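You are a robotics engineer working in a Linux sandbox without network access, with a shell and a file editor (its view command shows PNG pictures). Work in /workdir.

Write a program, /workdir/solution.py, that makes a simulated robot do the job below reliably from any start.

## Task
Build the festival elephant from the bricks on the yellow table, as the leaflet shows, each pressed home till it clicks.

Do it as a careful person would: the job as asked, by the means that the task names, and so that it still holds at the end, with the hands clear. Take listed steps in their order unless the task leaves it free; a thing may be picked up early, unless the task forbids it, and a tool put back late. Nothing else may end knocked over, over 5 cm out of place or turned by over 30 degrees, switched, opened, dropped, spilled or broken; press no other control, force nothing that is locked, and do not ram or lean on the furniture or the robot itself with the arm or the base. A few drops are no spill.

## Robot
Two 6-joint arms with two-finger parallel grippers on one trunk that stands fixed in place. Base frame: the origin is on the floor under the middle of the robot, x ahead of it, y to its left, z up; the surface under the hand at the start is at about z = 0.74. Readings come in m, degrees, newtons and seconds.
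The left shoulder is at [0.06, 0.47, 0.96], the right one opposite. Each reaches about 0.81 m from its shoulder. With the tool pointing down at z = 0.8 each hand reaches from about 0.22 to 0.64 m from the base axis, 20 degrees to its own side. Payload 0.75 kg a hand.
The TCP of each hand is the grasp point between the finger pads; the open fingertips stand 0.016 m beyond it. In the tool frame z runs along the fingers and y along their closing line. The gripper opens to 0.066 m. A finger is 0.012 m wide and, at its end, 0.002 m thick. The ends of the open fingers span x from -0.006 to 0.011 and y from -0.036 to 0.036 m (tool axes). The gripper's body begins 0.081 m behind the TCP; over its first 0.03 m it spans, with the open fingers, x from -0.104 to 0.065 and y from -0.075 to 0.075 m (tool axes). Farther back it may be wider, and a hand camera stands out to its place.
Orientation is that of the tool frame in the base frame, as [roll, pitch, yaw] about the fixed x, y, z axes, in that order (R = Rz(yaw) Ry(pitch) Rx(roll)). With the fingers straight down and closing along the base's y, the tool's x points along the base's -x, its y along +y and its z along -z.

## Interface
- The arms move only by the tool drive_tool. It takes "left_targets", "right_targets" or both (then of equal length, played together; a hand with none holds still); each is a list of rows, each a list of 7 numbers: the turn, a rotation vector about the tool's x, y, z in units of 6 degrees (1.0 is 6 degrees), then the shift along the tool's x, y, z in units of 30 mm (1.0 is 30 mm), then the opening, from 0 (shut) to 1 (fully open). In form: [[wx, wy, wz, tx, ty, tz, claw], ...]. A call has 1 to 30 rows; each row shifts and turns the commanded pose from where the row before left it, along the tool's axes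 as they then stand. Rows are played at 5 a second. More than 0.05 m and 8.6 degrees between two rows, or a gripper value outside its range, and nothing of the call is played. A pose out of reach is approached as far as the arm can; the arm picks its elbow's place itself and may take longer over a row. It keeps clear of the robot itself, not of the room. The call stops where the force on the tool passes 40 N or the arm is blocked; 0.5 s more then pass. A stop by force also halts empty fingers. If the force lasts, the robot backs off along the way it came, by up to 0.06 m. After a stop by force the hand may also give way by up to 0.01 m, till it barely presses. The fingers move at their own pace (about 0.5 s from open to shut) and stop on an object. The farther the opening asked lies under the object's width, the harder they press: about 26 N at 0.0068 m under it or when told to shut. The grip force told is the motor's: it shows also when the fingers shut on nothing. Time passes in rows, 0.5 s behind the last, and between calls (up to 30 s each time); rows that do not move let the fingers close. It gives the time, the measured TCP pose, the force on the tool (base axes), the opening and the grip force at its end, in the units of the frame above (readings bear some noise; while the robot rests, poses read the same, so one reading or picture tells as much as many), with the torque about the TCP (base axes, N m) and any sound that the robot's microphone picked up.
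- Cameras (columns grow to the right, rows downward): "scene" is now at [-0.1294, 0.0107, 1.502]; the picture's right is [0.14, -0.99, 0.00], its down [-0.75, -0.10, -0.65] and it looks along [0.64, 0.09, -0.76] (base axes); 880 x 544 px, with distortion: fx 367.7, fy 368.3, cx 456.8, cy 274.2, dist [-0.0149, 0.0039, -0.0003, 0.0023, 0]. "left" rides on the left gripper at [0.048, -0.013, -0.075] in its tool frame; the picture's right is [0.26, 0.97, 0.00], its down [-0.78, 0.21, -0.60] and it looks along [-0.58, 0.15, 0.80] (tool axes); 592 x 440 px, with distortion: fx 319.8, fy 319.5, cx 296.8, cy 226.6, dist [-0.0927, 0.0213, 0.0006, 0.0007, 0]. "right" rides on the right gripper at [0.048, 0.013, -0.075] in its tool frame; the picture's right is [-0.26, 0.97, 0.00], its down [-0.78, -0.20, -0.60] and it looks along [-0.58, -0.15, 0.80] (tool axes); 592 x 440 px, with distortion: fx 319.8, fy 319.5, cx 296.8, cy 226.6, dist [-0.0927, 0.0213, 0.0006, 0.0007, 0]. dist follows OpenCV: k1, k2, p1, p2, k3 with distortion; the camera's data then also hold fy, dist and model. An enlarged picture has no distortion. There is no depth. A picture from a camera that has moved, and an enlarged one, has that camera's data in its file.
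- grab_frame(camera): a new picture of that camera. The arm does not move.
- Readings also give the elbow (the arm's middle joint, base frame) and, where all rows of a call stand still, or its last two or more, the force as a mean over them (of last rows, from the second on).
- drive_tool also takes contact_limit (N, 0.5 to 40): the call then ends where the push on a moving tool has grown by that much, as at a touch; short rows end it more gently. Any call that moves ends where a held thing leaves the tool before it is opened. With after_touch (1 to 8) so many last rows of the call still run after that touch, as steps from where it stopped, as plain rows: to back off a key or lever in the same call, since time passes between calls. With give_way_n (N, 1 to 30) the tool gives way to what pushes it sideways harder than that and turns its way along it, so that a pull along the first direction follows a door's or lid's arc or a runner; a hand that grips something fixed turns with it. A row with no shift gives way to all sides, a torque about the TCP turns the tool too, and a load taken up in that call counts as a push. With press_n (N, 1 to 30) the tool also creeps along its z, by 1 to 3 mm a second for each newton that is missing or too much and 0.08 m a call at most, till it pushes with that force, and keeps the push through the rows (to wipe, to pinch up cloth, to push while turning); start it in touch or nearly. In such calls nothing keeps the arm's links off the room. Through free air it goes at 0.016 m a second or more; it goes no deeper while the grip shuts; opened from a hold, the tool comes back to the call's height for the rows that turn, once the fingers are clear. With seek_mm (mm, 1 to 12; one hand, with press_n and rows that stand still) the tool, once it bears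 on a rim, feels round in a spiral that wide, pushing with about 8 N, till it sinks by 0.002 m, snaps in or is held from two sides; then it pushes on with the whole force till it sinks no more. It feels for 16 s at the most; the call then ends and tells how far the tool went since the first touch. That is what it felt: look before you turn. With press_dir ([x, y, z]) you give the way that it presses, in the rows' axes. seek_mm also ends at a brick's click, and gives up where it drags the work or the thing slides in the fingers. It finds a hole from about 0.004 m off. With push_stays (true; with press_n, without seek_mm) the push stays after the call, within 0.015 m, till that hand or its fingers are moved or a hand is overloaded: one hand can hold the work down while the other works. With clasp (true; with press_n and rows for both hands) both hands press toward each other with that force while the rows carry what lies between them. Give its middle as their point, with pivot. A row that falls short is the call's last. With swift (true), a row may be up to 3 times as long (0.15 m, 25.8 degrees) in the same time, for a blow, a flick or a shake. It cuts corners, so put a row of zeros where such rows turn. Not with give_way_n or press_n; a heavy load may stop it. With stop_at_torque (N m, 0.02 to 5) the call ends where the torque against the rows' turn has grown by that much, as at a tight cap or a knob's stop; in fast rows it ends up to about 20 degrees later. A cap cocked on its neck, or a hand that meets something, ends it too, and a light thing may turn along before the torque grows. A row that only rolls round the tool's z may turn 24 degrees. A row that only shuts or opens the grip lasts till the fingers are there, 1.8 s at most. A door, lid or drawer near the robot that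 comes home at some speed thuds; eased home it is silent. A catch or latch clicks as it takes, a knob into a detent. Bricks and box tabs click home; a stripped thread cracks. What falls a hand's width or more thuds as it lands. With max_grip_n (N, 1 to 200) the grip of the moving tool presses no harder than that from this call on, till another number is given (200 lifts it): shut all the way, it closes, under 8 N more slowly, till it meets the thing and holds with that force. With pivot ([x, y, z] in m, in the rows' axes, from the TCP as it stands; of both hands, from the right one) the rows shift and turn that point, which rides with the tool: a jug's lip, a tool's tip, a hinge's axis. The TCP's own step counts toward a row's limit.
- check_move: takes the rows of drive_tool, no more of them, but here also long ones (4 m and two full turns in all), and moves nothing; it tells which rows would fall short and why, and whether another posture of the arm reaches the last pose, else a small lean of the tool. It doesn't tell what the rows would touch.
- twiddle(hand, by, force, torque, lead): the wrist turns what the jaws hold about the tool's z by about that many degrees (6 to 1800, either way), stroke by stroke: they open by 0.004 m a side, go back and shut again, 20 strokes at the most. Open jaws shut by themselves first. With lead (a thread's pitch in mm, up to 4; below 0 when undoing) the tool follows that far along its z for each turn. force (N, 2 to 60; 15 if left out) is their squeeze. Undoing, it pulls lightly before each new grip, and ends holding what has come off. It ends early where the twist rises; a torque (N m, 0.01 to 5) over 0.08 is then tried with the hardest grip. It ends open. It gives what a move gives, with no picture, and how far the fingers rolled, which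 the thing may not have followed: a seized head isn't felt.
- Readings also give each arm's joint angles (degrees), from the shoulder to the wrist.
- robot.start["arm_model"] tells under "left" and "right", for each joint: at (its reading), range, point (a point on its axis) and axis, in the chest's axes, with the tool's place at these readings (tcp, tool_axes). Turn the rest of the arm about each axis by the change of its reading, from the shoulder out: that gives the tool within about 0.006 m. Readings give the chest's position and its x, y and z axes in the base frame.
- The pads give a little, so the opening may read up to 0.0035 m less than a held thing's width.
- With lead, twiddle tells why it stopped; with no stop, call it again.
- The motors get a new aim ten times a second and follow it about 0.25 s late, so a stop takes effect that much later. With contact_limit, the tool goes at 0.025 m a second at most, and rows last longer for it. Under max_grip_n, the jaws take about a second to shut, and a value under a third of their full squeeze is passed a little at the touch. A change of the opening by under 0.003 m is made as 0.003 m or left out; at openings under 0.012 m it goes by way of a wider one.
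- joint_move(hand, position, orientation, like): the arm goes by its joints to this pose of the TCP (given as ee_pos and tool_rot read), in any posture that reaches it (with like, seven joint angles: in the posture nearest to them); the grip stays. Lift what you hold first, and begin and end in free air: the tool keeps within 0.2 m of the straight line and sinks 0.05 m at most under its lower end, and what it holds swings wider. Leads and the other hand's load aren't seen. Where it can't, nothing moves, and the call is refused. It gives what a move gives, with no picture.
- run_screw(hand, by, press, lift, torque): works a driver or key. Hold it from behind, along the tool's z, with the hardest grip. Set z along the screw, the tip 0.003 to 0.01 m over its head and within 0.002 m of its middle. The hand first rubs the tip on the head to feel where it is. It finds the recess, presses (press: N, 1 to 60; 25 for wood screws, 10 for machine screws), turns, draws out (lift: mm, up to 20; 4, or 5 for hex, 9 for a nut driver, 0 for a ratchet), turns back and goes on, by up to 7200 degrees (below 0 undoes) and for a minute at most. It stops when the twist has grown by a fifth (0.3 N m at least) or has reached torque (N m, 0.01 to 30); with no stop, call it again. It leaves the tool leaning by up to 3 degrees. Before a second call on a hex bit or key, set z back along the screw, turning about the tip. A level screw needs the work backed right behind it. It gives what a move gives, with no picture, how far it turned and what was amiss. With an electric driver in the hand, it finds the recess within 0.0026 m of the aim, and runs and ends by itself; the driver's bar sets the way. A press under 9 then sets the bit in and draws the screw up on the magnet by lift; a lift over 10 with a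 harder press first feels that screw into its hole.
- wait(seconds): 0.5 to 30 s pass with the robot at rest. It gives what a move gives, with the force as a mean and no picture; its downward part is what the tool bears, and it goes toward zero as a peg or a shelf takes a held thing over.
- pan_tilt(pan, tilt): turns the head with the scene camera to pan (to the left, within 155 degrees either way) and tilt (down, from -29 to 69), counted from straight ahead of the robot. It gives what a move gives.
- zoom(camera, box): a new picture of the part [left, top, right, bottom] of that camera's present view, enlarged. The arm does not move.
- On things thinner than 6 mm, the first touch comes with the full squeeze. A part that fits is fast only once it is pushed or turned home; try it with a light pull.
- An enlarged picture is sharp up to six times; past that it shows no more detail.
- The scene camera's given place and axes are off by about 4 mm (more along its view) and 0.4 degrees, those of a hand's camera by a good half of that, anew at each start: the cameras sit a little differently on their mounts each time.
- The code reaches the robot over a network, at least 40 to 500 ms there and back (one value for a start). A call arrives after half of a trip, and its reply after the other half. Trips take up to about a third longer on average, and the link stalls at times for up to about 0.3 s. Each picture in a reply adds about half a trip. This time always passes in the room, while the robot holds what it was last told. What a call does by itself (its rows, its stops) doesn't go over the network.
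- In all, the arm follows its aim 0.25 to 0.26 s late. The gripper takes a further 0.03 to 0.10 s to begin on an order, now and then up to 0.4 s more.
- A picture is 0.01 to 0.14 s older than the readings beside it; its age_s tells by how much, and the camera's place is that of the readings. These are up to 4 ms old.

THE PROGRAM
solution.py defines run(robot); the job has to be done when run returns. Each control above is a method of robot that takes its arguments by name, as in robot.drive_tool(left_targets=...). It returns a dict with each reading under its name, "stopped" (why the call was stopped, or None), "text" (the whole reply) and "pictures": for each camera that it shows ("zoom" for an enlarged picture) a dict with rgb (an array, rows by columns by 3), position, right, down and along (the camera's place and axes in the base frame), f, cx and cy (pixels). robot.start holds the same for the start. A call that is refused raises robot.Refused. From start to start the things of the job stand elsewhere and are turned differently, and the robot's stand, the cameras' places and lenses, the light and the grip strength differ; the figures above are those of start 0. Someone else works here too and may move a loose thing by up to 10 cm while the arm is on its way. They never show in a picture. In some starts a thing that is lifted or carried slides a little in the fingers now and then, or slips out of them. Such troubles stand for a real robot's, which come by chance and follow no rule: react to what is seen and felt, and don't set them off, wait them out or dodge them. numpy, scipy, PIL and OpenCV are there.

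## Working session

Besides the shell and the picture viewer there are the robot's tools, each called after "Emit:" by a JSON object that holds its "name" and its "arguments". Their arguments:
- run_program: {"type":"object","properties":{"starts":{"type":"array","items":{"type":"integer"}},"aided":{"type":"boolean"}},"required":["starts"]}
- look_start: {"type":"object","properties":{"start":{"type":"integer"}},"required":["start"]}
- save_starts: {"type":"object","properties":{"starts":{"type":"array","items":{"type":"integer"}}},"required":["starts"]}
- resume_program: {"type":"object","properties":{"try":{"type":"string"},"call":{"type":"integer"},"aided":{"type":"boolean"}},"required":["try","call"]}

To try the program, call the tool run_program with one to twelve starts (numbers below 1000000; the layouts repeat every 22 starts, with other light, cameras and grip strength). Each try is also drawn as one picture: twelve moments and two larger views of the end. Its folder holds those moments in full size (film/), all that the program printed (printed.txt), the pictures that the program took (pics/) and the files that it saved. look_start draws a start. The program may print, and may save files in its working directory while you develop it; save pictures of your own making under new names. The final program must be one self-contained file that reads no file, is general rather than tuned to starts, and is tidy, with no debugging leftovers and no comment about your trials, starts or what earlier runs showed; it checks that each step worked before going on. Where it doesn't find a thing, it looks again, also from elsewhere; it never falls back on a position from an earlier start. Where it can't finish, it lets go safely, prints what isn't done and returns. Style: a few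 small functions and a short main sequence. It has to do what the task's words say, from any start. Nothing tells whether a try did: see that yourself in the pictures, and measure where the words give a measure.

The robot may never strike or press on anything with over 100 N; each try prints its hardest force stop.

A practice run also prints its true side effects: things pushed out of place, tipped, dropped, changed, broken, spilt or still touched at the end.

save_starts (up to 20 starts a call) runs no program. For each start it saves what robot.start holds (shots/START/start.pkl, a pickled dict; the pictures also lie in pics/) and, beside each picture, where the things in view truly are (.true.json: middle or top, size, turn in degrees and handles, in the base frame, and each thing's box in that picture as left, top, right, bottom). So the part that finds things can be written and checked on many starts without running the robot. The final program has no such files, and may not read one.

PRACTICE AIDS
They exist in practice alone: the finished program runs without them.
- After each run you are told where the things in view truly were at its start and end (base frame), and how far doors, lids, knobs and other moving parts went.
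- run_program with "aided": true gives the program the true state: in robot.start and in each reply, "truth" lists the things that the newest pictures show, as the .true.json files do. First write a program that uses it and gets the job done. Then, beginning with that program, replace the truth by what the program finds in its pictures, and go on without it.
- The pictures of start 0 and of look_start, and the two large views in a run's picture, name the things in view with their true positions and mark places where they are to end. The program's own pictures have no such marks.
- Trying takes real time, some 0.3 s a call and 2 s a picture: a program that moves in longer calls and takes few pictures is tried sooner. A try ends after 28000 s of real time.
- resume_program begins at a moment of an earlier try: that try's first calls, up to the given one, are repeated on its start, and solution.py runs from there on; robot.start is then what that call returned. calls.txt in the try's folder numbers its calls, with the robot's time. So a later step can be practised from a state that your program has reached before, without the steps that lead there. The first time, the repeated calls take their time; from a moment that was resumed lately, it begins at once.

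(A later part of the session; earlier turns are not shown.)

```bash
cd /workdir && cat dev/survey.py
```

```text
# ---------------------------------------------------------------- surveying the table

CELL, CORNER = 0.002, np.array([0.17, -0.70])
GRID = np.stack(np.meshgrid(np.arange(0.17, 0.90, CELL), np.arange(-0.70, 0.70, CELL), [TABLE]), -1)[:, :, 0]
PLATFORM = hull(box((-0.3, 0.187), (-0.8, 0.8), (0.775, 0.832)))
SLANTS = [(0, 0)] + [(a * x, a * y) for a in (18, 40) for x, y in ((1, 0), (-1, 0), (0, 1), (0, -1))]
SURE = 0.55  # a fit of the plate has to be better than this
RANDOM = np.random.default_rng(0)
Brick = namedtuple('Brick', 'part pose')


def cell(P):
    """The rows and columns of the table's cells under these points."""
    return tuple(np.clip(np.rint((P[..., :2] - CORNER) / CELL).astype(int), 0, np.array(GRID.shape[1::-1]) - 1).T[::-1])


def disk(diameter):
    return cv2.getStructuringElement(cv2.MORPH_ELLIPSE, (int(diameter / CELL) | 1,) * 2)


def opened(mask, diameter):
    return cv2.morphologyEx(mask.astype(np.uint8), cv2.MORPH_OPEN, disk(diameter)) > 0


def grown(mask, by):
    return cv2.dilate(mask.astype(np.uint8), disk(2 * by)) > 0


def blobs(mask, least):
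    """The mask's connected regions of at least this area, the largest first."""
    _, labels, stats, _ = cv2.connectedComponentsWithStats(mask.astype(np.uint8))
    area = stats[1:, 4] * CELL ** 2
    return [labels == i + 1 for i in np.argsort(-area) if area[i] >= least]


def footprint(bodies, eye=None):
    """The cells of the table under these convex bodies, or behind them as seen from the eye."""
    mask = np.zeros(GRID.shape[:2], np.uint8)
    for P in bodies:
        if eye is not None:
            P = eye + (P - eye) * (eye[2] - TABLE) / np.maximum(eye[2] - P[:, 2:], 0.01)
        cv2.fillConvexPoly(mask, cv2.convexHull(np.rint((P[:, :2] - CORNER) / CELL).astype(np.int32)), 1)
    return mask > 0


def mosaic(tiles, res=0.0006):
    """Enlarged pictures from one place, joined to one picture that looks straight down."""
    eye = np.array(tiles[0]['position'])
    far, left = GRID[-1, -1, :2]
    pic = dict(position=eye, right=[0, -1, 0], down=[-1, 0, 0], along=[0, 0, -1], f=(eye[2] - TABLE) / res,
               cx=(left - eye[1]) / res, cy=(far - eye[0]) / res)
    size = int((left - CORNER[1]) / res), int((far - CORNER[0]) / res)

    def matrix(p):
        return np.array([[p['f'], 0, p['cx']], [0, p['f'], p['cy']], [0, 0, 1]]) @ [p['right'], p['down'], p['along']]

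    rgb = np.zeros(size[::-1] + (3,), np.uint8)
    for tile in tiles:
        H = matrix(pic) @ inv(matrix(tile))
        core = np.pad(np.ones(np.array(tile['rgb'].shape[:2]) - 6, np.uint8), 3)
        cv2.copyTo(cv2.warpPerspective(tile['rgb'], H, size, flags=cv2.INTER_CUBIC),
                   cv2.warpPerspective(core, H, size, flags=cv2.INTER_NEAREST), rgb)
    return View(dict(pic, rgb=rgb), [PLATFORM])


def overview(robot):
    whole = View(robot.grab_frame(camera='scene')['pictures']['scene'])
    size = np.array(whole.rgb.shape[1::-1])
    uv = whole.project(GRID[::len(GRID) - 1, ::GRID.shape[1] - 1].reshape(-1, 3))
    low, high = np.maximum(uv.min(0), 0), np.minimum(uv.max(0), size)
    count = np.array([4, 2])
    tile = size * min(1, ((high - low) / count / size).max() * 1.06)
    xs, ys = (np.linspace(low[i], high[i] - tile[i], count[i]) for i in (0, 1))
    return mosaic([robot.zoom(camera='scene', box=[int(v) for v in (x, y, x + tile[0], y + tile[1])])['pictures']['zoom']
                   for y in ys for x in xs])


def level(T):
    return flat(*T[:2, 3], TABLE, bearing(T[:, 0]))


def prism(cells, high, lean=0.0):
    P = cv2.convexHull(cells[:, :2].astype(np.float32))[:, 0]
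    return hull(np.vstack([np.c_[P + (z * lean, 0), np.full(len(P), TABLE + z)] for z in (0, high)]))


def colours(view, shown):
    """The tint of each cell of the table, and whether it is bare. In the sun it pales, or is burnt out."""
    uv = view.project(GRID).astype(np.float32)
    log = cv2.GaussianBlur(view.sample(uv), (3, 3), 0.6)
    r, g, b = cv2.split(cv2.blur(cv2.remap(view.rgb, uv, None, cv2.INTER_LINEAR).astype(np.float32), (3, 3)))
    burnt = (np.maximum(r, g) > 248) & (np.minimum(r, g) > 215) & (b < g - 5)
    tint, hue = tints(log), chroma(np.log(np.maximum(np.exp(log) - 23, 1)))
    yellow = tint == TINT['table']
    if (plain := shown & yellow & ~burnt).any():
        hue -= np.median(hue[plain], 0)
    tint[yellow] = TINT['grey']
    glare = np.maximum(g - 180, 0)[..., None] / 300
    return tint, opened(shown & (burnt | (abs(hue - (0, -0.1)) < glare + (0.15, 0.2)).all(-1)), 0.006)


class Survey:
    """What one view shows on the table: the plate with its bricks, the loose bricks and what else stands there.

    A hand's view is searched only for what the survey from the head has missed."""

    def __init__(self, view, built, doubt=0, head=None):
        self.view, self.built, self.stage, self.doubt, self.head = view, built, STAGES[built], doubt, head
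        steep = norm(GRID - view.eye, axis=-1) < 2 * (view.eye[2] - TABLE)
        self.shown = view.shows(GRID) & (GRID[..., 0] < 0.86) & steep
        self.tint, self.bare = colours(view, self.shown)
        self.fit = self.refit_plate() if head else self.find_plate()
        self.plate, work = level(self.fit.pose), self.stage.bulk(self.fit.pose)
        rest = ~self.bare & ~grown(footprint(work, view.eye), 0.003)
        self.large = rest & grown(opened(rest | (GRID[..., 0] > 0.86), 0.08), 0.014)
        things = self.shown & ~self.bare & ~self.large & (self.tint != TINT['green'])
        self.bricks, self.unknown = [], []
        if head and self.fit.quality > SURE:
            self.bricks += self.find_stray()
        known = work[1:] + open_studs(view, self.stage, self.fit.pose)
        known += [P for b in (head.bricks if head else ()) for P in b.part.model.bulk(b.pose)]
        if not self.bricks:
            self.find_bricks(things & ~grown(footprint(known, view.eye), 0.003), fallen=False)
        if self.unknown and self.missing():
            self.find_bricks(np.any(self.unknown, 0), fallen=True)

    def find_plate(self):
        fits = [Fit(0.45, None)]
        for blob in blobs(grown(opened(self.tint == TINT['green'], 0.006), 0.02), 0.006)[:3]:
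            (x, y), _, angle = cv2.minAreaRect(GRID[blob][:, :2].astype(np.float32))
            yaws = [a + b for a in range(-16, 17, 2) for b in range(0, 360 if self.built else 180, 90)]
            fits.append(search(self.view, self.stage, flat(x, y, TABLE, angle), 0.035, yaws, ON_TABLE, 6))
            if fits[-1].quality > 0.7:
                break
        if best(fits).pose is None:
            raise Setback('the plate is not to be seen')
        return best(fits)

    def refit_plate(self):
        """The plate as a hand's camera shows it, perhaps with the next brick resting on its seat."""
        fits = [Fit(SURE, self.head.plate)]
        if self.view.shows(carry(self.head.plate, PLATE.studs)).mean() > 0.5:
            fits += [locate(self.view, stage, self.head.plate, 0.025) for stage in STAGES[self.built:][:2]]
        return best(fits)

    def guesses(self, blob, fallen):
        """Rounds of parts, each with a pose behind the blob. A brick that has fallen by the plate may lean on it."""
        P = (GRID[blob].min(0) + GRID[blob].max(0)) / 2
        ray, floor = (self.view.eye - P) / (self.view.eye[2] - TABLE), (PLATE_H + STUD) * self.over_plate(P)
        share = np.bincount(self.tint[blob], minlength=len(TINTS)) / blob.sum()
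        parts = [form for part in self.missing() for form in [part] + part.tumbles()] if fallen else self.needed()
        parts = [p for p in parts if share[TINT[p.colour]] > 0.15 and 0.3 * 4 * p.half.prod() < blob.sum() * CELL ** 2]
        for slant in SLANTS if fallen and self.over_plate(P, 0.04) and self.fit.quality > SURE else SLANTS[:1]:
            yield [(p, frame(P + ray * (floor + p.top / 2)) @ turn(*slant, 0) @ flat(0, 0, -p.top / 2)) for p in parts]

    def explain(self, blob, fallen):
        """The brick that accounts best for the blob, with the cells that it covers. After setbacks it has to fit better."""
        span, options = np.clip(np.ptp(GRID[blob], axis=0).max() / 2 - 0.005, 0.02, 0.1), []
        for guesses in self.guesses(blob, fallen):
            for part, guess in guesses:
                raised_up = self.over_plate(guess[:3, 3], 0.025 * fallen)
                sigma = LOOSE if raised_up or self.head else ON_TABLE
                fit = search(self.view, part.model, guess, span, range(0, part.period, 5), sigma, 2)
                cover = footprint(part.model.bulk(fit.pose), self.view.eye) & self.shown
                filled, shared = (cover & ~self.bare).sum() / (cover.sum() + 1), (cover & blob).sum()
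                least = 0.62 if fallen or raised_up else min(0.45 + 0.04 * self.doubt, 0.62)
                if fit.quality > least and shared > 0.35 * cover.sum() and self.loose(part, fit.pose):
                    brick = Brick(part, fit.pose if raised_up else level(fit.pose))
                    options.append((fit.quality + filled + shared / blob.sum(), brick, cover))
                    DEBUG.append((part.name, part.rest[:3, 2].round().astype(int).tolist(), round(fit.quality, 2), round(filled, 2), round(options[-1][0], 2), fit.pose[:3, 3].round(3)))  #DBG
            if any(option[0] > 2.65 for option in options):
                break
        return max(options, key=lambda option: option[0])[1:] if options else (None, blob)

    def find_bricks(self, things, fallen):
        self.unknown = []
        while found := blobs(things := opened(things, 0.01), 0.0003):
            brick, cover = self.explain(found[0], fallen)
            self.bricks += [brick] if brick else []
            self.unknown += [] if brick else [cover]
            things &= ~grown(cover, 0.002)

    def find_stray(self):
        """A brick that has fallen on the work, as a list of one or none. It is placed by the plate as the head saw it."""
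        view, plate, found = copy(self.view), self.fit.pose, [(0.6, [])]
        view.blockers = view.blockers + self.walls(plate)
        for part, (top, span) in product(self.missing(), perches(self.stage)):
            fit = search(view, part.model, plate @ top @ flat(0, 0, -part.top), span, range(0, part.period, 5), ASLANT, 3)
            if fit.quality > 0.45:
                fit = track(view, part.model, fit.pose, 0.003, ASLANT)
                T = inv(plate) @ fit.pose
                if self.loose(part, fit.pose) and Solids(self.stage.solids).distance(carry(T, part.model.points)).min() < 0.009:
                    log('   stray', part.name, round(fit.quality, 2), tw(T)) if fit.quality > 0.52 else 0  #DBG
                    found.append((fit.quality, [Brick(part, self.head.plate @ T)]))
        return max(found, key=lambda f: f[0])[1]

    def add(self, bricks):
        """Take in the bricks that a hand has seen."""
        for brick in bricks:
            cells = footprint(brick.part.model.bulk(brick.pose))
            if not self.bricks_on(cells):
                self.bricks.append(brick)
                self.unknown = [u for u in self.unknown if not (u & grown(cells, 0.01)).any()]

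    def bricks_on(self, cells, but=None):
        return [b for b in self.bricks if b is not but and (footprint(b.part.model.bulk(b.pose)) & cells).any()]

    def loose(self, part, T):
        """Whether a brick at this pose is surely none of those that are built in."""
        core = carry(inv(self.fit.pose) @ T, (part.envelope + (0, 0, part.top / 2)) / 2)
        return Solids(self.stage.solids).distance(core).min() > (0.002 if self.fit.quality > SURE else 0.025)

    def walls(self, plate):
        return [hull(carry(plate @ T, part.corners)) for part, T in self.stage.placed[1:]]

    def over_plate(self, P, margin=0.0):
        return (abs(carry(inv(self.plate), P)[:2]) < PLATE.half + margin).all()

    def needed(self):
        return self.head.missing() if self.head else Counter(step.part for step in LEAFLET[self.built:])

    def missing(self):
        """The parts still to be built in that are not seen on the table."""
        return self.needed() - Counter(b.part.upright for b in self.bricks)

    def whim(self):
        """A random cost, so that after setbacks other ways are tried."""
        return RANDOM.uniform(0, 0.4 * self.doubt)

    def summit(self, margin):
        return max(P[:, 2].max() for P in self.stage.bulk(self.plate) + [np.array([[0, 0, TABLE + HIGH + STUD]])]) + margin

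    def obstacles(self, *but):
        """Convex solids for all that a hand has to keep clear of, but these bricks or the plate. The leaflet leans back."""
        bodies = [P for b in self.bricks if not any(b is x for x in but) for P in b.part.model.bulk(b.pose)]
        bodies += self.stage.bulk(self.plate)[any(x is self.plate for x in but):]
        standing = blobs(self.large & self.shown & (GRID[..., 0] > 0.5), 0.001)
        return Solids([PLATFORM] + [hull(P) for P in bodies] + [prism(GRID[b], 0.035) for b in self.unknown]
                      + [prism(GRID[b], 0.3, 0.18) for b in standing])

    def spacing(self, but=None, avoid=False):
        """For each cell, how far it is from anything but bare table."""
        free = self.bare.copy()
        if but is not None:
            free |= grown(footprint(but.part.model.bulk(but.pose), self.view.eye), 0.004) & self.shown
        free &= ~footprint([P for b in self.bricks if b is not but for P in b.part.model.bulk(b.pose)]) & ~np.array(avoid)
        return cv2.distanceTransform(np.pad(free, 1).astype(np.uint8), cv2.DIST_L2, 5)[1:-1, 1:-1] * CELL


def open_studs(view, stage, plate):
    """The squares round those studs of the plate that show plainly, so that nothing lies on them."""
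    i = visible(view, stage, plate)
    i = i[stage.ring[i] & (stage.owner[i] == 0)]
    if not len(i):
        return []
    _, uv, t, n = outline(view, stage, plate, i)
    stud = norm(stage.points[i, None] - PLATE.studs, axis=2).argmin(1)
    plain = np.bincount(stud, support(view, uv[None], t, n)[0]) > 0.35 * (np.bincount(stud) + 3)
    return [carry(plate, P + box((-0.008, 0.008), (-0.008, 0.008), (0,))) for P in PLATE.studs[np.flatnonzero(plain)]]


def perches(stage):
    """Where the top of a brick may be that has fallen on the work, level or aslant, and how far from there."""
    for z in np.unique(stage.studs[:, 2].round(4)):
        yield flat(0, 0, z + HIGH), 0.085
    for x, slant in product(np.arange(-2, 3) * 0.03, SLANTS[1:]):
        yield flat(x, 0, stage.studs[abs(stage.studs[:, 0] - x) < PITCH, 2].max() + HIGH) @ turn(*slant, 0), 0.028


class Solids:
    def __init__(self, hulls):
        self.planes, self.first = np.vstack(hulls), np.cumsum([0] + [len(H) for H in hulls[:-1]])

    def distance(self, P):
        return np.maximum.reduceat(P @ self.planes[:, :3].T + self.planes[:, 3], self.first, axis=1).min(1)
DEBUG=[]  #DBG
```

```bash
cd /workdir && cat dev/arms.py dev/plan.py
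```

```text
# ---------------------------------------------------------------- arms

DOWN = frame(R=np.diag([-1.0, 1.0, -1.0]))
OPEN = 0.066
JOINTS, SIX = [0, 1, 3, 4, 5, 6], np.arange(6)
# Degrees by which each joint comes to rest above its command, after turning down and after turning up.
LAG = np.array([[0.12, 1.9, 0.9, 0.2, 0.1, 0.2], [-0.12, 0.25, 0.0, -0.2, -0.1, -0.2]])
NOISE = np.array([0.012, 0.012, 0.015, 0.003, 0.003, 0.002])  # of a sighting against the survey
STIFFNESS = np.array([1.05, 4.6, 4.0, 0.7, 1.7, 0.7])  # N m per degree


class Chain:
    """The kinematics of one arm, in degrees and in the base frame. Its bias: six joint offsets (radians) and a shift."""

    def __init__(self, start, hand):
        m = start['arm_model'][hand]
        chest = frame(start['chest position'], np.array(start['chest axes']).T)
        self.at, self.range = np.array(m['at'])[JOINTS], np.array(m['range'])[JOINTS]
        self.points = carry(chest, np.array(m['point'])[JOINTS])
        self.axes = np.array(m['axis'])[JOINTS] @ chest[:3, :3].T
        self.axes /= norm(self.axes, axis=1, keepdims=True)
        self.tool = chest @ frame(m['tcp'], Rot.from_matrix(np.array(m['tool_axes']).T).as_matrix())
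        self.wrist, self.bias = carry(inv(self.tool), self.points[4]), np.zeros(9)

    @property
    def shoulder(self):
        return self.points[1] + self.bias[6:]

    def links(self, q):
        T, angles = [frame(self.bias[6:])], np.radians(q - self.at) + self.bias[:6]
        for p, R in zip(self.points, Rot.from_rotvec(self.axes * angles[:, None]).as_matrix()):
            T.append(T[-1] @ frame(p - R @ p, R))
        return np.array(T[1:])

    def forward(self, q):
        return self.links(q)[-1] @ self.tool

    def jacobian(self, q):
        """The tool's turn and shift for a radian of each joint."""
        L = self.links(q)
        axes = np.einsum('nij,nj->ni', L[:, :3, :3], self.axes)
        points = np.einsum('nij,nj->ni', L[:, :3, :3], self.points) + L[:, :3, 3]
        return np.c_[axes, np.cross(axes, (L[-1] @ self.tool)[:3, 3] - points)].T

    def stretch(self, T):
        return norm(carry(T, self.wrist) - self.shoulder)

    def within(self, T, stretch):
        out = carry(T, self.wrist) - self.shoulder
        return frame(out * min(0, stretch / norm(out) - 1)) @ T

    def joints(self, T, q=None):
        """The joint angles for the pose, or for one as near to it as the arm's length allows."""
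        T = self.within(T, 0.595)
        if q is None:
            out = carry(T, self.wrist) - self.shoulder
            q = np.array([-bearing(out), 25, 60, 0, 70, wrap(bearing(T[:, 1]) - 90 - bearing(out))])
        for _ in range(30):
            step = np.degrees(np.linalg.lstsq(self.jacobian(q), gap(self.forward(q), T), rcond=1e-3)[0])
            q = q + step * min(1, 20 / (abs(step).max() + 1e-9))
            if abs(step).max() < 1e-3:
                break
        return np.r_[q[:5], wrap(q[5])]

    def easiest(self, poses):
        return min(poses, key=lambda T: abs(self.joints(T)[5]))

    def reaches(self, T, stretch=0.572, bend=15):
        """Whether the pose is reached with at most this stretch of the arm and at least this bend of the wrist."""
        if not 0.2 < self.stretch(T) < stretch:
            return False
        q = self.joints(T)
        return (abs(q - self.range.mean(1)) < np.ptp(self.range, axis=1) / 2 - (5, 1.5, 5, 100, 5, 15)).all() and q[4] > bend


def finger_solids(tool, width):
    return [hull(carry(tool, np.vstack([box((-0.008, 0.008), (width / 2 - 0.001, width / 2 + 0.004), (0.018,)),
                                        box((-0.024, 0.024), (width / 2 - 0.001, width / 2 + 0.036), (-0.062,))]) * (1, s, 1)))
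            for s in (-1, 1)]


def hand_points(width):
    """Points on the fingers and points on the rest of the hand, in the tool's frame."""
    fingers = [box(np.array([-1, 0, 1]) * (0.006 + 0.018 * t), np.array([-1, 1]) * (width / 2 + 0.002 + 0.021 * t),
                   (0.018 - 0.068 * t,)) for t in np.linspace(0, 1.3, 12)]
    body = [box((-0.025, 0.025), np.linspace(-0.076, 0.076, 7), (-0.077, -0.1)),
            box((0.04, 0.062), (-0.025, 0, 0.025), (-0.065, -0.085)),
            box((-0.108, -0.085, -0.06), (-0.022, 0, 0.022), (-0.087, -0.11)),
            box((-0.035, 0.035), (-0.03, 0, 0.03), (-0.13, -0.16, -0.2))]
    return np.vstack(fingers), np.vstack(body)


def clearance(tool, width, solids):
    """How far the hand stays from the solids, less an allowance for its wobble. Its body has to keep off the table."""
    fingers, body = hand_points(width)
    P = np.vstack([fingers, body])
    if carry(tool, body)[:, 2].min() < TABLE + 0.01:
        return -0.01
    return (solids.distance(carry(tool, P)) - 0.06 * norm(P, axis=1)).min()


class Arm:
    """One arm. The robot reads and is commanded by the chain of its motors; the true chain is learned from pictures."""

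    def __init__(self, robot, hand):
        self.robot, self.hand, self.motors, self.chain = robot, hand, Chain(robot.start, hand), Chain(robot.start, hand)
        self.opening, self.lag = OPEN, LAG.copy()
        self.click = np.inf  # the tool's height at the last click, unless something has popped off since
        usual = self.motors.joints(flat(0.42, self.motors.shoulder[1] / 2, 0.8) @ DOWN)
        self.equations = [np.c_[np.diag(1 / np.radians([3, 2, 2, 6, 3, 3])), np.zeros((6, 4))],
                          np.c_[self.motors.jacobian(usual)[3:], np.eye(3), np.zeros(3)] / 0.008]
        self.read(robot.start)
        self.aim, self.mount = self.q, inv(self.pose) @ camera(robot.start['pictures'][hand])

    def read(self, reply):
        h = self.hand
        told = frame(reply[h + '_ee_pos'], Rot.from_euler('xyz', reply[h + '_tool_rot'], degrees=True).as_matrix())
        self.q = self.motors.joints(told, np.array(reply[h + '_joint angles'])[JOINTS])
        self.width, self.force = reply[h + '_width'], np.array(reply[h + '_force'])
        heard = str(reply.get('heard'))
        self.click = np.inf if 'pop' in heard else self.pose[2, 3] if 'click' in heard else self.click
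        if reply['stopped']:
            self.aim = self.q
            raise Setback(f"the {h} hand was stopped: {reply['stopped']}")

    @property
    def pose(self):
        return self.chain.forward(self.q)

    def calibrate(self, seen, known, doubt):
        """Learn from where a thing is seen and where it is known to be; returns the seen pose, corrected.

        The thing may have been moved, so a wide gap is only believed when it shows again after a new survey."""
        if norm((seen - known)[:3, 3]) > 0.013 + 0.008 * doubt:
            raise Setback('a thing seems to have moved')
        J, relative = self.chain.jacobian(self.q), inv(self.pose) @ seen
        A = np.c_[np.r_[J[:3], J[3:] + np.cross(J[:3].T, (seen - self.pose)[:3, 3]).T], np.eye(6)[:, 3:]]
        self.equations.append(np.c_[A, gap(seen, known) + A @ self.chain.bias] / NOISE[:, None])
        E = np.vstack(self.equations)
        weight = np.ones(len(E))
        for _ in range(6):
            self.chain.bias = np.linalg.solve(E[:, :9].T * weight @ E[:, :9], E[:, :9].T * weight @ E[:, 9])
            weight[9:] = 1 / (1 + (E[9:, :9] @ self.chain.bias - E[9:, 9]) ** 2 / 4)
        log('  bias', np.degrees(self.chain.bias[:6]).round(1), (self.chain.bias[6:] * 1000).round(1)) if len(self.equations) % 6 == 3 else 0  #DBG
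        return self.pose @ relative

    def drive(self, rows, **how):
        rows = [[float(v) for v in row] + [float(self.opening / OPEN)] for row in rows]
        self.read(self.robot.drive_tool(**{self.hand + '_targets': rows}, **how))

    def command(self, q):
        q = np.clip(q, *(self.motors.range + (0.5, -0.5)).T)
        T = self.motors.forward(q)
        reply = self.robot.joint_move(hand=self.hand, position=T[:3, 3].tolist(), like=np.insert(q, 2, 0).tolist(),
                                      orientation=Rot.from_matrix(T[:3, :3]).as_euler('xyz', degrees=True).tolist())
        self.aim = q
        self.read(reply)

    def step(self, goal, gain=0.0):
        """A short move to these joint angles. Each joint is led by its lag, which is learned with this gain."""
        moves, way = abs(goal - self.q) > 0.04, (goal > self.q).astype(int)
        self.command(np.where(moves, goal - self.lag[way, SIX], self.aim))
        self.lag[way, SIX] += gain * moves * np.clip(self.q - goal, -0.7, 0.7)

    def move(self, T):
        self.step(self.chain.joints(T, self.q))

    def approach(self, T, back, gain):
        """Come to the pose from one that is shifted by back, with every joint turning, which repeats most closely."""
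        goal = self.chain.joints(T, self.q)
        off = self.chain.joints(frame(back) @ T, goal) - goal
        off = np.where(abs(off) > 0.02, np.sign(off), -1) * np.maximum(abs(off), (0.35, 0.4, 0.4, 0.5, 0.4, 0.5))
        self.command(goal + off - self.lag[(off > 0).astype(int), SIX])
        self.step(goal, gain)

    def path(self, a, b):
        """Joint angles from a to b, bent so that the tool's height changes evenly."""
        A, B = self.chain.forward(a), self.chain.forward(b)
        n = int(max(apart(A, B)[0] / 0.025, abs(b - a).max() / 6, apart(A, B)[1] / 6, (A - B)[2, 3] / 0.013)) + 1
        for t in np.arange(1, n + 1) / n:
            q = a + t * (b - a)
            T = self.chain.forward(q)
            yield self.chain.joints(raised(T, A[2, 3] + t * (B - A)[2, 3] - T[2, 3]), q)

    def glide(self, *poses):
        """A long move through these poses."""
        rows, q, aim = [], self.q, self.aim
        for T in poses:
            for goal in self.path(q, self.chain.joints(T)):
                ahead = np.where(abs(goal - q) > 0.04, goal - LAG[(goal > q).astype(int), SIX], aim)
                shift, angle = apart(self.motors.forward(aim), self.motors.forward(ahead))
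                n = int(max(shift / 0.046, angle / 8)) + 1
                steps = [self.motors.forward(aim + (ahead - aim) * i / n) for i in range(n + 1)]
                rows += [twist(inv(A) @ B) / np.repeat([np.radians(6), 0.03], 3) for A, B in zip(steps, steps[1:])]
                q, aim = goal, ahead
        for i in range(0, len(rows), 30):
            self.drive(rows[i:i + 30])
        self.aim = aim

    def cross(self, T, height):
        """Rise to this height of the tool, go over to the pose and come down on it."""
        self.glide(*[raised(P, max(0, height - P[2, 3])) for P in (self.pose, T)], T)

    def push(self, most, high=np.inf, low=TABLE):
        """Press down harder and harder, up to the most force, and yield after each rise.

        It ends early at a click with the tool under high, and when it sinks under low, as the grip slides."""
        lead = -self.chain.jacobian(self.q)[5] / STIFFNESS
        rest = np.where([0, 1, 1, 0, 0, 0], self.q - LAG[1], self.aim)
        for force in range(7, 62, 6):
            self.command(rest + lead * force)
            log('press', force, self.force, '%.1f' % ((self.pose[2, 3] - low) * 1000))  #DBG
            if self.click < high or self.force[2] > (most if self.pose[2, 3] > low else 22):
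                break
            yield force
        self.command(self.q - LAG.mean(0))

    def listen(self):
        self.read(self.robot.wait(seconds=1))

    def grip(self, opening):
        self.opening = min(opening, OPEN)
        self.drive([np.zeros(6)] * 2)

    def park(self):
        q = self.chain.joints(flat(0.30, self.chain.shoulder[1], 1.05) @ DOWN)
        if abs(q - self.q).max() > 5:
            if self.pose[2, 3] < 0.92:
                self.glide(raised(self.pose, 0.94 - self.pose[2, 3]))
            self.command(q)

    def look(self):
        pic = self.robot.grab_frame(camera=self.hand)['pictures'][self.hand]
        told = camera(pic) @ inv(self.mount)
        self.q = self.motors.joints(told, self.q)
        return View(pic, finger_solids(self.pose, self.width), self.pose @ inv(told))


# ---------------------------------------------------------------- planning

Grasp = namedtuple('Grasp', 'cost arm hold width roll')  # hold: the tool's pose in the brick's frame
Tug = namedtuple('Tug', 'arm hold opening shut shift')  # shut: whether the fingers close on the thing
TILTS = (0, 10, -10, 20, -20, 30, -30, -37)
SHIFTS = list(product((0, PITCH, -PITCH), (0, 0.006)))  # of a grasp: along the brick, and up to clear the plate
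SPARE = 0.016  # by which the fingers stand wider than a brick as they come down


def pinch(part, x, up, yaw, tilt):
    """The tool's pose on a brick, with the fingertips at its walls, tilted about their closing line."""
    height = max(part.top - 0.01, 0.009) + max(up, 0.0035 * abs(np.sin(np.radians(tilt))))
    return flat(x, 0, height, yaw) @ DOWN @ turn(0, tilt, 0) @ flat(0, 0, -0.012)


def tilt_of(T):
    return np.degrees(np.arcsin(np.clip(T[2, 0], -1, 1)))


def leaning(T):
    """The bearing to which the hand leans; for an upright hand, that of its camera."""
    return bearing(T[:, 0]) + 180 * (tilt_of(T) > 3)


def backed(T, by):
    return T @ flat(0, 0, -by)


def righting(part, hold):
    """How a brick in this hold is to be laid, with the cost: a tumbled one is rolled as far upright as the hand can lean."""
    up = part.rest[:3, 2]
    axis = np.cross(up if up[2] > -0.99 else -hold[:3, 2], (0, 0, 1))
    for angle in range(90, 44 if part.top > 0.03 else 79, -5) if norm(axis) > 0.1 else ():
        roll = turn(*axis / norm(axis) * angle) @ flat(0, 0, -part.top / 2)
        roll = raised(roll, -carry(roll, part.envelope)[:, 2].min())
        if carry(roll @ hold, hand_points(OPEN)[1])[:, 2].min() > 0.012:
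            return (90 - angle) / 15, roll
    return 6 * (part.form == 'tumbled'), np.eye(4)


def grasps(table, brick, arms, tilts=TILTS, shifts=SHIFTS):
    """The ways in which the brick can be taken, the easiest first."""
    part, solids, found = brick.part, table.obstacles(brick), []
    for yaw, tilt, (x, up) in product(range(0, 360, 90), tilts + (38, -48) * (part.form == 'tumbled'), shifts):
        hold, width = pinch(part, x, up, yaw, tilt), 2 * part.half[int(yaw % 180 == 0)]
        on_slope = part.upright.form == 'slope' and abs(part.rest[:3, 0] @ hold[:3, 1]) > 0.5
        if width > 0.04 or on_slope or abs(x) > part.half[0] - 0.007 and x:
            continue
        T, (cost, roll) = brick.pose @ hold, righting(part, hold)
        room = min(clearance(T, width + SPARE, solids), clearance(backed(T, 0.06), OPEN, solids))
        cost += abs(tilt_of(T)) / 40 + abs(x) / 0.03 + up / 0.002 + 100 * max(0, 0.012 - room) + (width < 0.02) / 2
        found += [Grasp(cost + abs(arm.chain.joints(T)[5]) / 400 + table.whim(), arm, hold, width, roll)
                  for arm in arms if room > 0 and arm.chain.reaches(T)]
    return sorted(found, key=lambda grasp: grasp.cost)


def direct_way(table, step, bricks, arm):
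    """One of the bricks, a grasp and a pose on the plate with which the step is done in one carry; or None."""
    ways = []
    for brick in (b for b in bricks if b.part is step.part and b.pose[2, 2] > 0.99):
        for grasp, yaw in product(grasps(table, brick, [arm], (0,), [(0, 0)]), range(0, 360, step.part.period)):
            seat = step.slot @ turn(0, 0, yaw)
            T, (shift, angle) = table.plate @ seat @ grasp.hold, apart(brick.pose, table.plate @ seat)
            if abs((table.plate @ step.slot)[:3, 1] @ T[:3, 1]) > 0.9 and arm.chain.reaches(T, 0.568):
                ways.append((grasp.cost + abs(arm.chain.joints(T)[5]) / 200 + angle * (shift < 0.008), brick, grasp, seat))
    return min(ways, key=lambda way: way[0])[1:] if ways else None


def span(arm, P):
    return norm(P[..., :2] - arm.chain.shoulder[:2], axis=-1)


def well_turned(part, place, builder):
    """Whether the builder can go on from there: with a slope either way round, with a tumbled brick by rolling it."""
    across = abs(np.sin(np.radians(bearing(place[:, 0]) - bearing(place[:3, 3] - builder.chain.shoulder))))
    if part.form == 'tumbled':  # the wrist rolls best to the side
        return place[2, 2] < 0.99 or (across < 0.6 if abs(part.rest[1, 2]) > 0.5 else across > 0.8)
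    return part.period < 360 or across > 0.47


def relay_way(table, brick, arms, builder, merit, avoid=False):
    """A grasp and a free place to lay the brick. Merit rates points of the table; it is infinite where they won't do."""
    spacing, solids = table.spacing(brick, avoid), table.obstacles(brick)
    points, room = GRID[::8, ::8].reshape(-1, 3), spacing[::8, ::8].ravel()
    away = norm(points - brick.pose[:3, 3], axis=1)
    ample = norm(brick.part.half) + (0.11 if brick.part.form == 'tumbled' else 0.035)
    cost = merit(points) + away + 20 * np.maximum(0, ample - room)
    usable = np.isfinite(cost) & (room > brick.part.half.min() + 0.02) & (points[:, 0] > 0.265) & (away > 0.02)
    rim, ways = brick.part.model.points[::4], []
    for grasp in grasps(table, brick, arms)[:24]:
        hold = grasp.roll @ grasp.hold
        near = np.flatnonzero(usable & (span(grasp.arm, points) < 0.57 + 0.2 * norm(hold[:2, 2])))
        for i, yaw in product(near[np.argsort(cost[near])][:150], (0, 30, -30, 60, -60, 90, -90)):
            heading = bearing(points[i] - grasp.arm.chain.shoulder) + yaw
            place = flat(*points[i], heading - leaning(hold) + 180) @ grasp.roll
            T = place @ grasp.hold
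            if (well_turned(brick.part, place, builder) and grasp.arm.chain.stretch(T) < 0.572
                    and spacing[cell(carry(place, rim))].min() > 0.022
                    and clearance(T, grasp.width + SPARE, solids) > 0.01 and grasp.arm.chain.reaches(T)):
                ways.append((grasp.cost + cost[i], grasp, place))
                break
    return min(ways, key=lambda way: way[0])[1:] if ways else None


def sweep(bodies, shift, margin):
    """The cells that these bodies pass over as they slide."""
    return grown(footprint([np.vstack([P, P + shift]) for P in bodies]), margin)


def handy(points, arm, other, slack=0.0):
    """Whether a plate there suits this arm and leaves room for the other to pass bricks over."""
    return ((abs(span(arm, points) - 0.405) < 0.045 + slack) & (span(other, points) > 0.74 - slack)
            & (points[..., 0] > 0.34 - slack))


def plate_ways(table, arms):
    """Arms and shifts that would bring the plate to a handy place, the least work first."""
    here, bodies, ways = table.plate[:3, 3], table.stage.bulk(table.plate)[:1], []
    points = GRID[::10, ::10].reshape(-1, 3)
    for arm, other in (arms, arms[::-1]):
        passes = sum(span(arm, b.pose[:3, 3]) > 0.57 for b in table.bricks)
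        shifts = points[handy(points, arm, other)] - here
        for shift in shifts[np.argsort(norm(shifts, axis=1))][:70]:
            lane = sweep(bodies, shift, 0.018)
            if not (footprint([bodies[0] + shift]) & table.large).any() and not any((lane & u).any() for u in table.unknown):
                ways.append((norm(shift) + 0.06 * len(table.bricks_on(lane)) + 0.03 * passes, arm, shift, lane))
    return [way[1:] for way in sorted(ways, key=lambda way: way[0])]


def plate_touch(table, arm, shift):
    """The tool's pose on the plate, in the plate's frame, with both open fingertips on it; None if there is none."""
    solids, ways = table.obstacles(table.plate), []
    for x, y, yaw, tilt in product((0, 0.04, -0.04), (0, 0.036, -0.036), range(0, 360, 15), (0, -12, -24, -34, -42)):
        hold = flat(x, y, PLATE_H - 0.002, yaw) @ DOWN @ turn(0, tilt, 0) @ flat(0, 0, -0.018)
        T = table.plate @ hold
        if ((abs(carry(hold, box((0,), (-0.034, 0.034), (0.018,)))[:, :2]) < PLATE.half - 0.005).all()
                and arm.chain.stretch(T) < 0.56 and clearance(T, OPEN, solids) > 0.003):
            askew = abs(wrap(bearing(-T[:, 0]) - bearing(T[:3, 3] - arm.chain.shoulder)))
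            ways.append((np.hypot(x, y) / 0.02 - tilt / 30 + askew / 90, hold))
    holds = (hold for _, hold in sorted(ways, key=lambda way: way[0]))
    return next((h for h in holds if all(arm.chain.reaches(frame(s) @ table.plate @ h) for s in (0 * shift, shift))), None)


def tug_holds(part):
    """Holds for drawing a brick along, with their cost: pinched low, even askew, or hooked behind its side or end."""
    fold = 2 if part.half[0] > 0.02 else 4
    for yaw, tilt in product(range(0, 360, 10), (0, -25, -40, -50, 38)):
        tool = DOWN @ turn(0, tilt, 0) @ flat(0, 0, -0.012)
        skew = abs(wrap(yaw * fold)) / fold * (part.form != 'round')
        if skew <= 30:
            for x in np.unique(np.array([-1, 0, 1]) * max(0, part.half[0] - 0.016)):
                cost = skew / 30 + max(-tilt / 50, tilt / 8) + abs(x) / 0.1
                yield cost, flat(x, 0, 0.012, yaw) @ tool, 0.048 + 0.0006 * skew, True
        elif skew >= 60 and tilt <= -40:
            depth = part.half[1] / np.sin(np.radians(skew)) + 0.008
            yield 4.5 - skew / 30, turn(0, 0, yaw) @ flat(depth, 0, 0.02) @ tool, 0.02, False
        if fold == 2 and skew == 0 and tilt <= 0:
            yield 7, turn(0, 0, yaw) @ flat(part.half[0] + 0.012, 0, 0.02) @ tool, 0.012, False


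def tug_way(table, brick, arms):
    """For a brick that can't be lifted where it lies: a way to draw it off, and the lane that has to be free for that."""
    solids, spacing, holds, ways = table.obstacles(*table.bricks), table.spacing(brick), [], []
    for arm, (cost, hold, opening, shut) in product(arms, tug_holds(brick.part)):
        T = brick.pose @ hold
        if arm.chain.reaches(T, 0.588) and clearance(T, opening, solids) > 0:
            holds.append((cost + 40 * max(0, arm.chain.stretch(T) - 0.56) + 3 * table.whim(), arm, hold, opening, shut))
    for cost, arm, hold, opening, shut in sorted(holds, key=lambda h: h[0])[:24]:
        T = brick.pose @ hold
        fingers, body = (carry(T, P) for P in hand_points(opening))
        low = [P[P[:, 2] < TABLE + 0.03] for P in (fingers, body)] + brick.part.model.bulk(brick.pose)
        for yaw, length in product((0, 35, -35, 70, -70) if shut else (0,), (0.035, 0.07, 0.13)):
            shift = turn(0, 0, leaning(T) + yaw)[:3, 0] * length
            end, lane = brick.pose[:3, 3] + shift, sweep([P for P in low if len(P)], shift, 0.005)
            if (end[0] > 0.24 and all(clearance(frame(shift * t) @ T, opening, solids) > 0 for t in (0.5, 1))
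                    and arm.chain.reaches(frame(shift) @ T, bend=7 if table.doubt else 15)):
                lack = max(0, span(arm, end) - 0.56) + max(0, 0.05 - spacing[cell(end)]) / 2
                work = 50 * lack + 8 * length + 2.5 * len(table.bricks_on(lane, brick))
                ways.append((cost + work, Tug(arm, hold, opening, shut, shift), lane))
    return min(ways, key=lambda way: way[0])[1:] if ways else None
```

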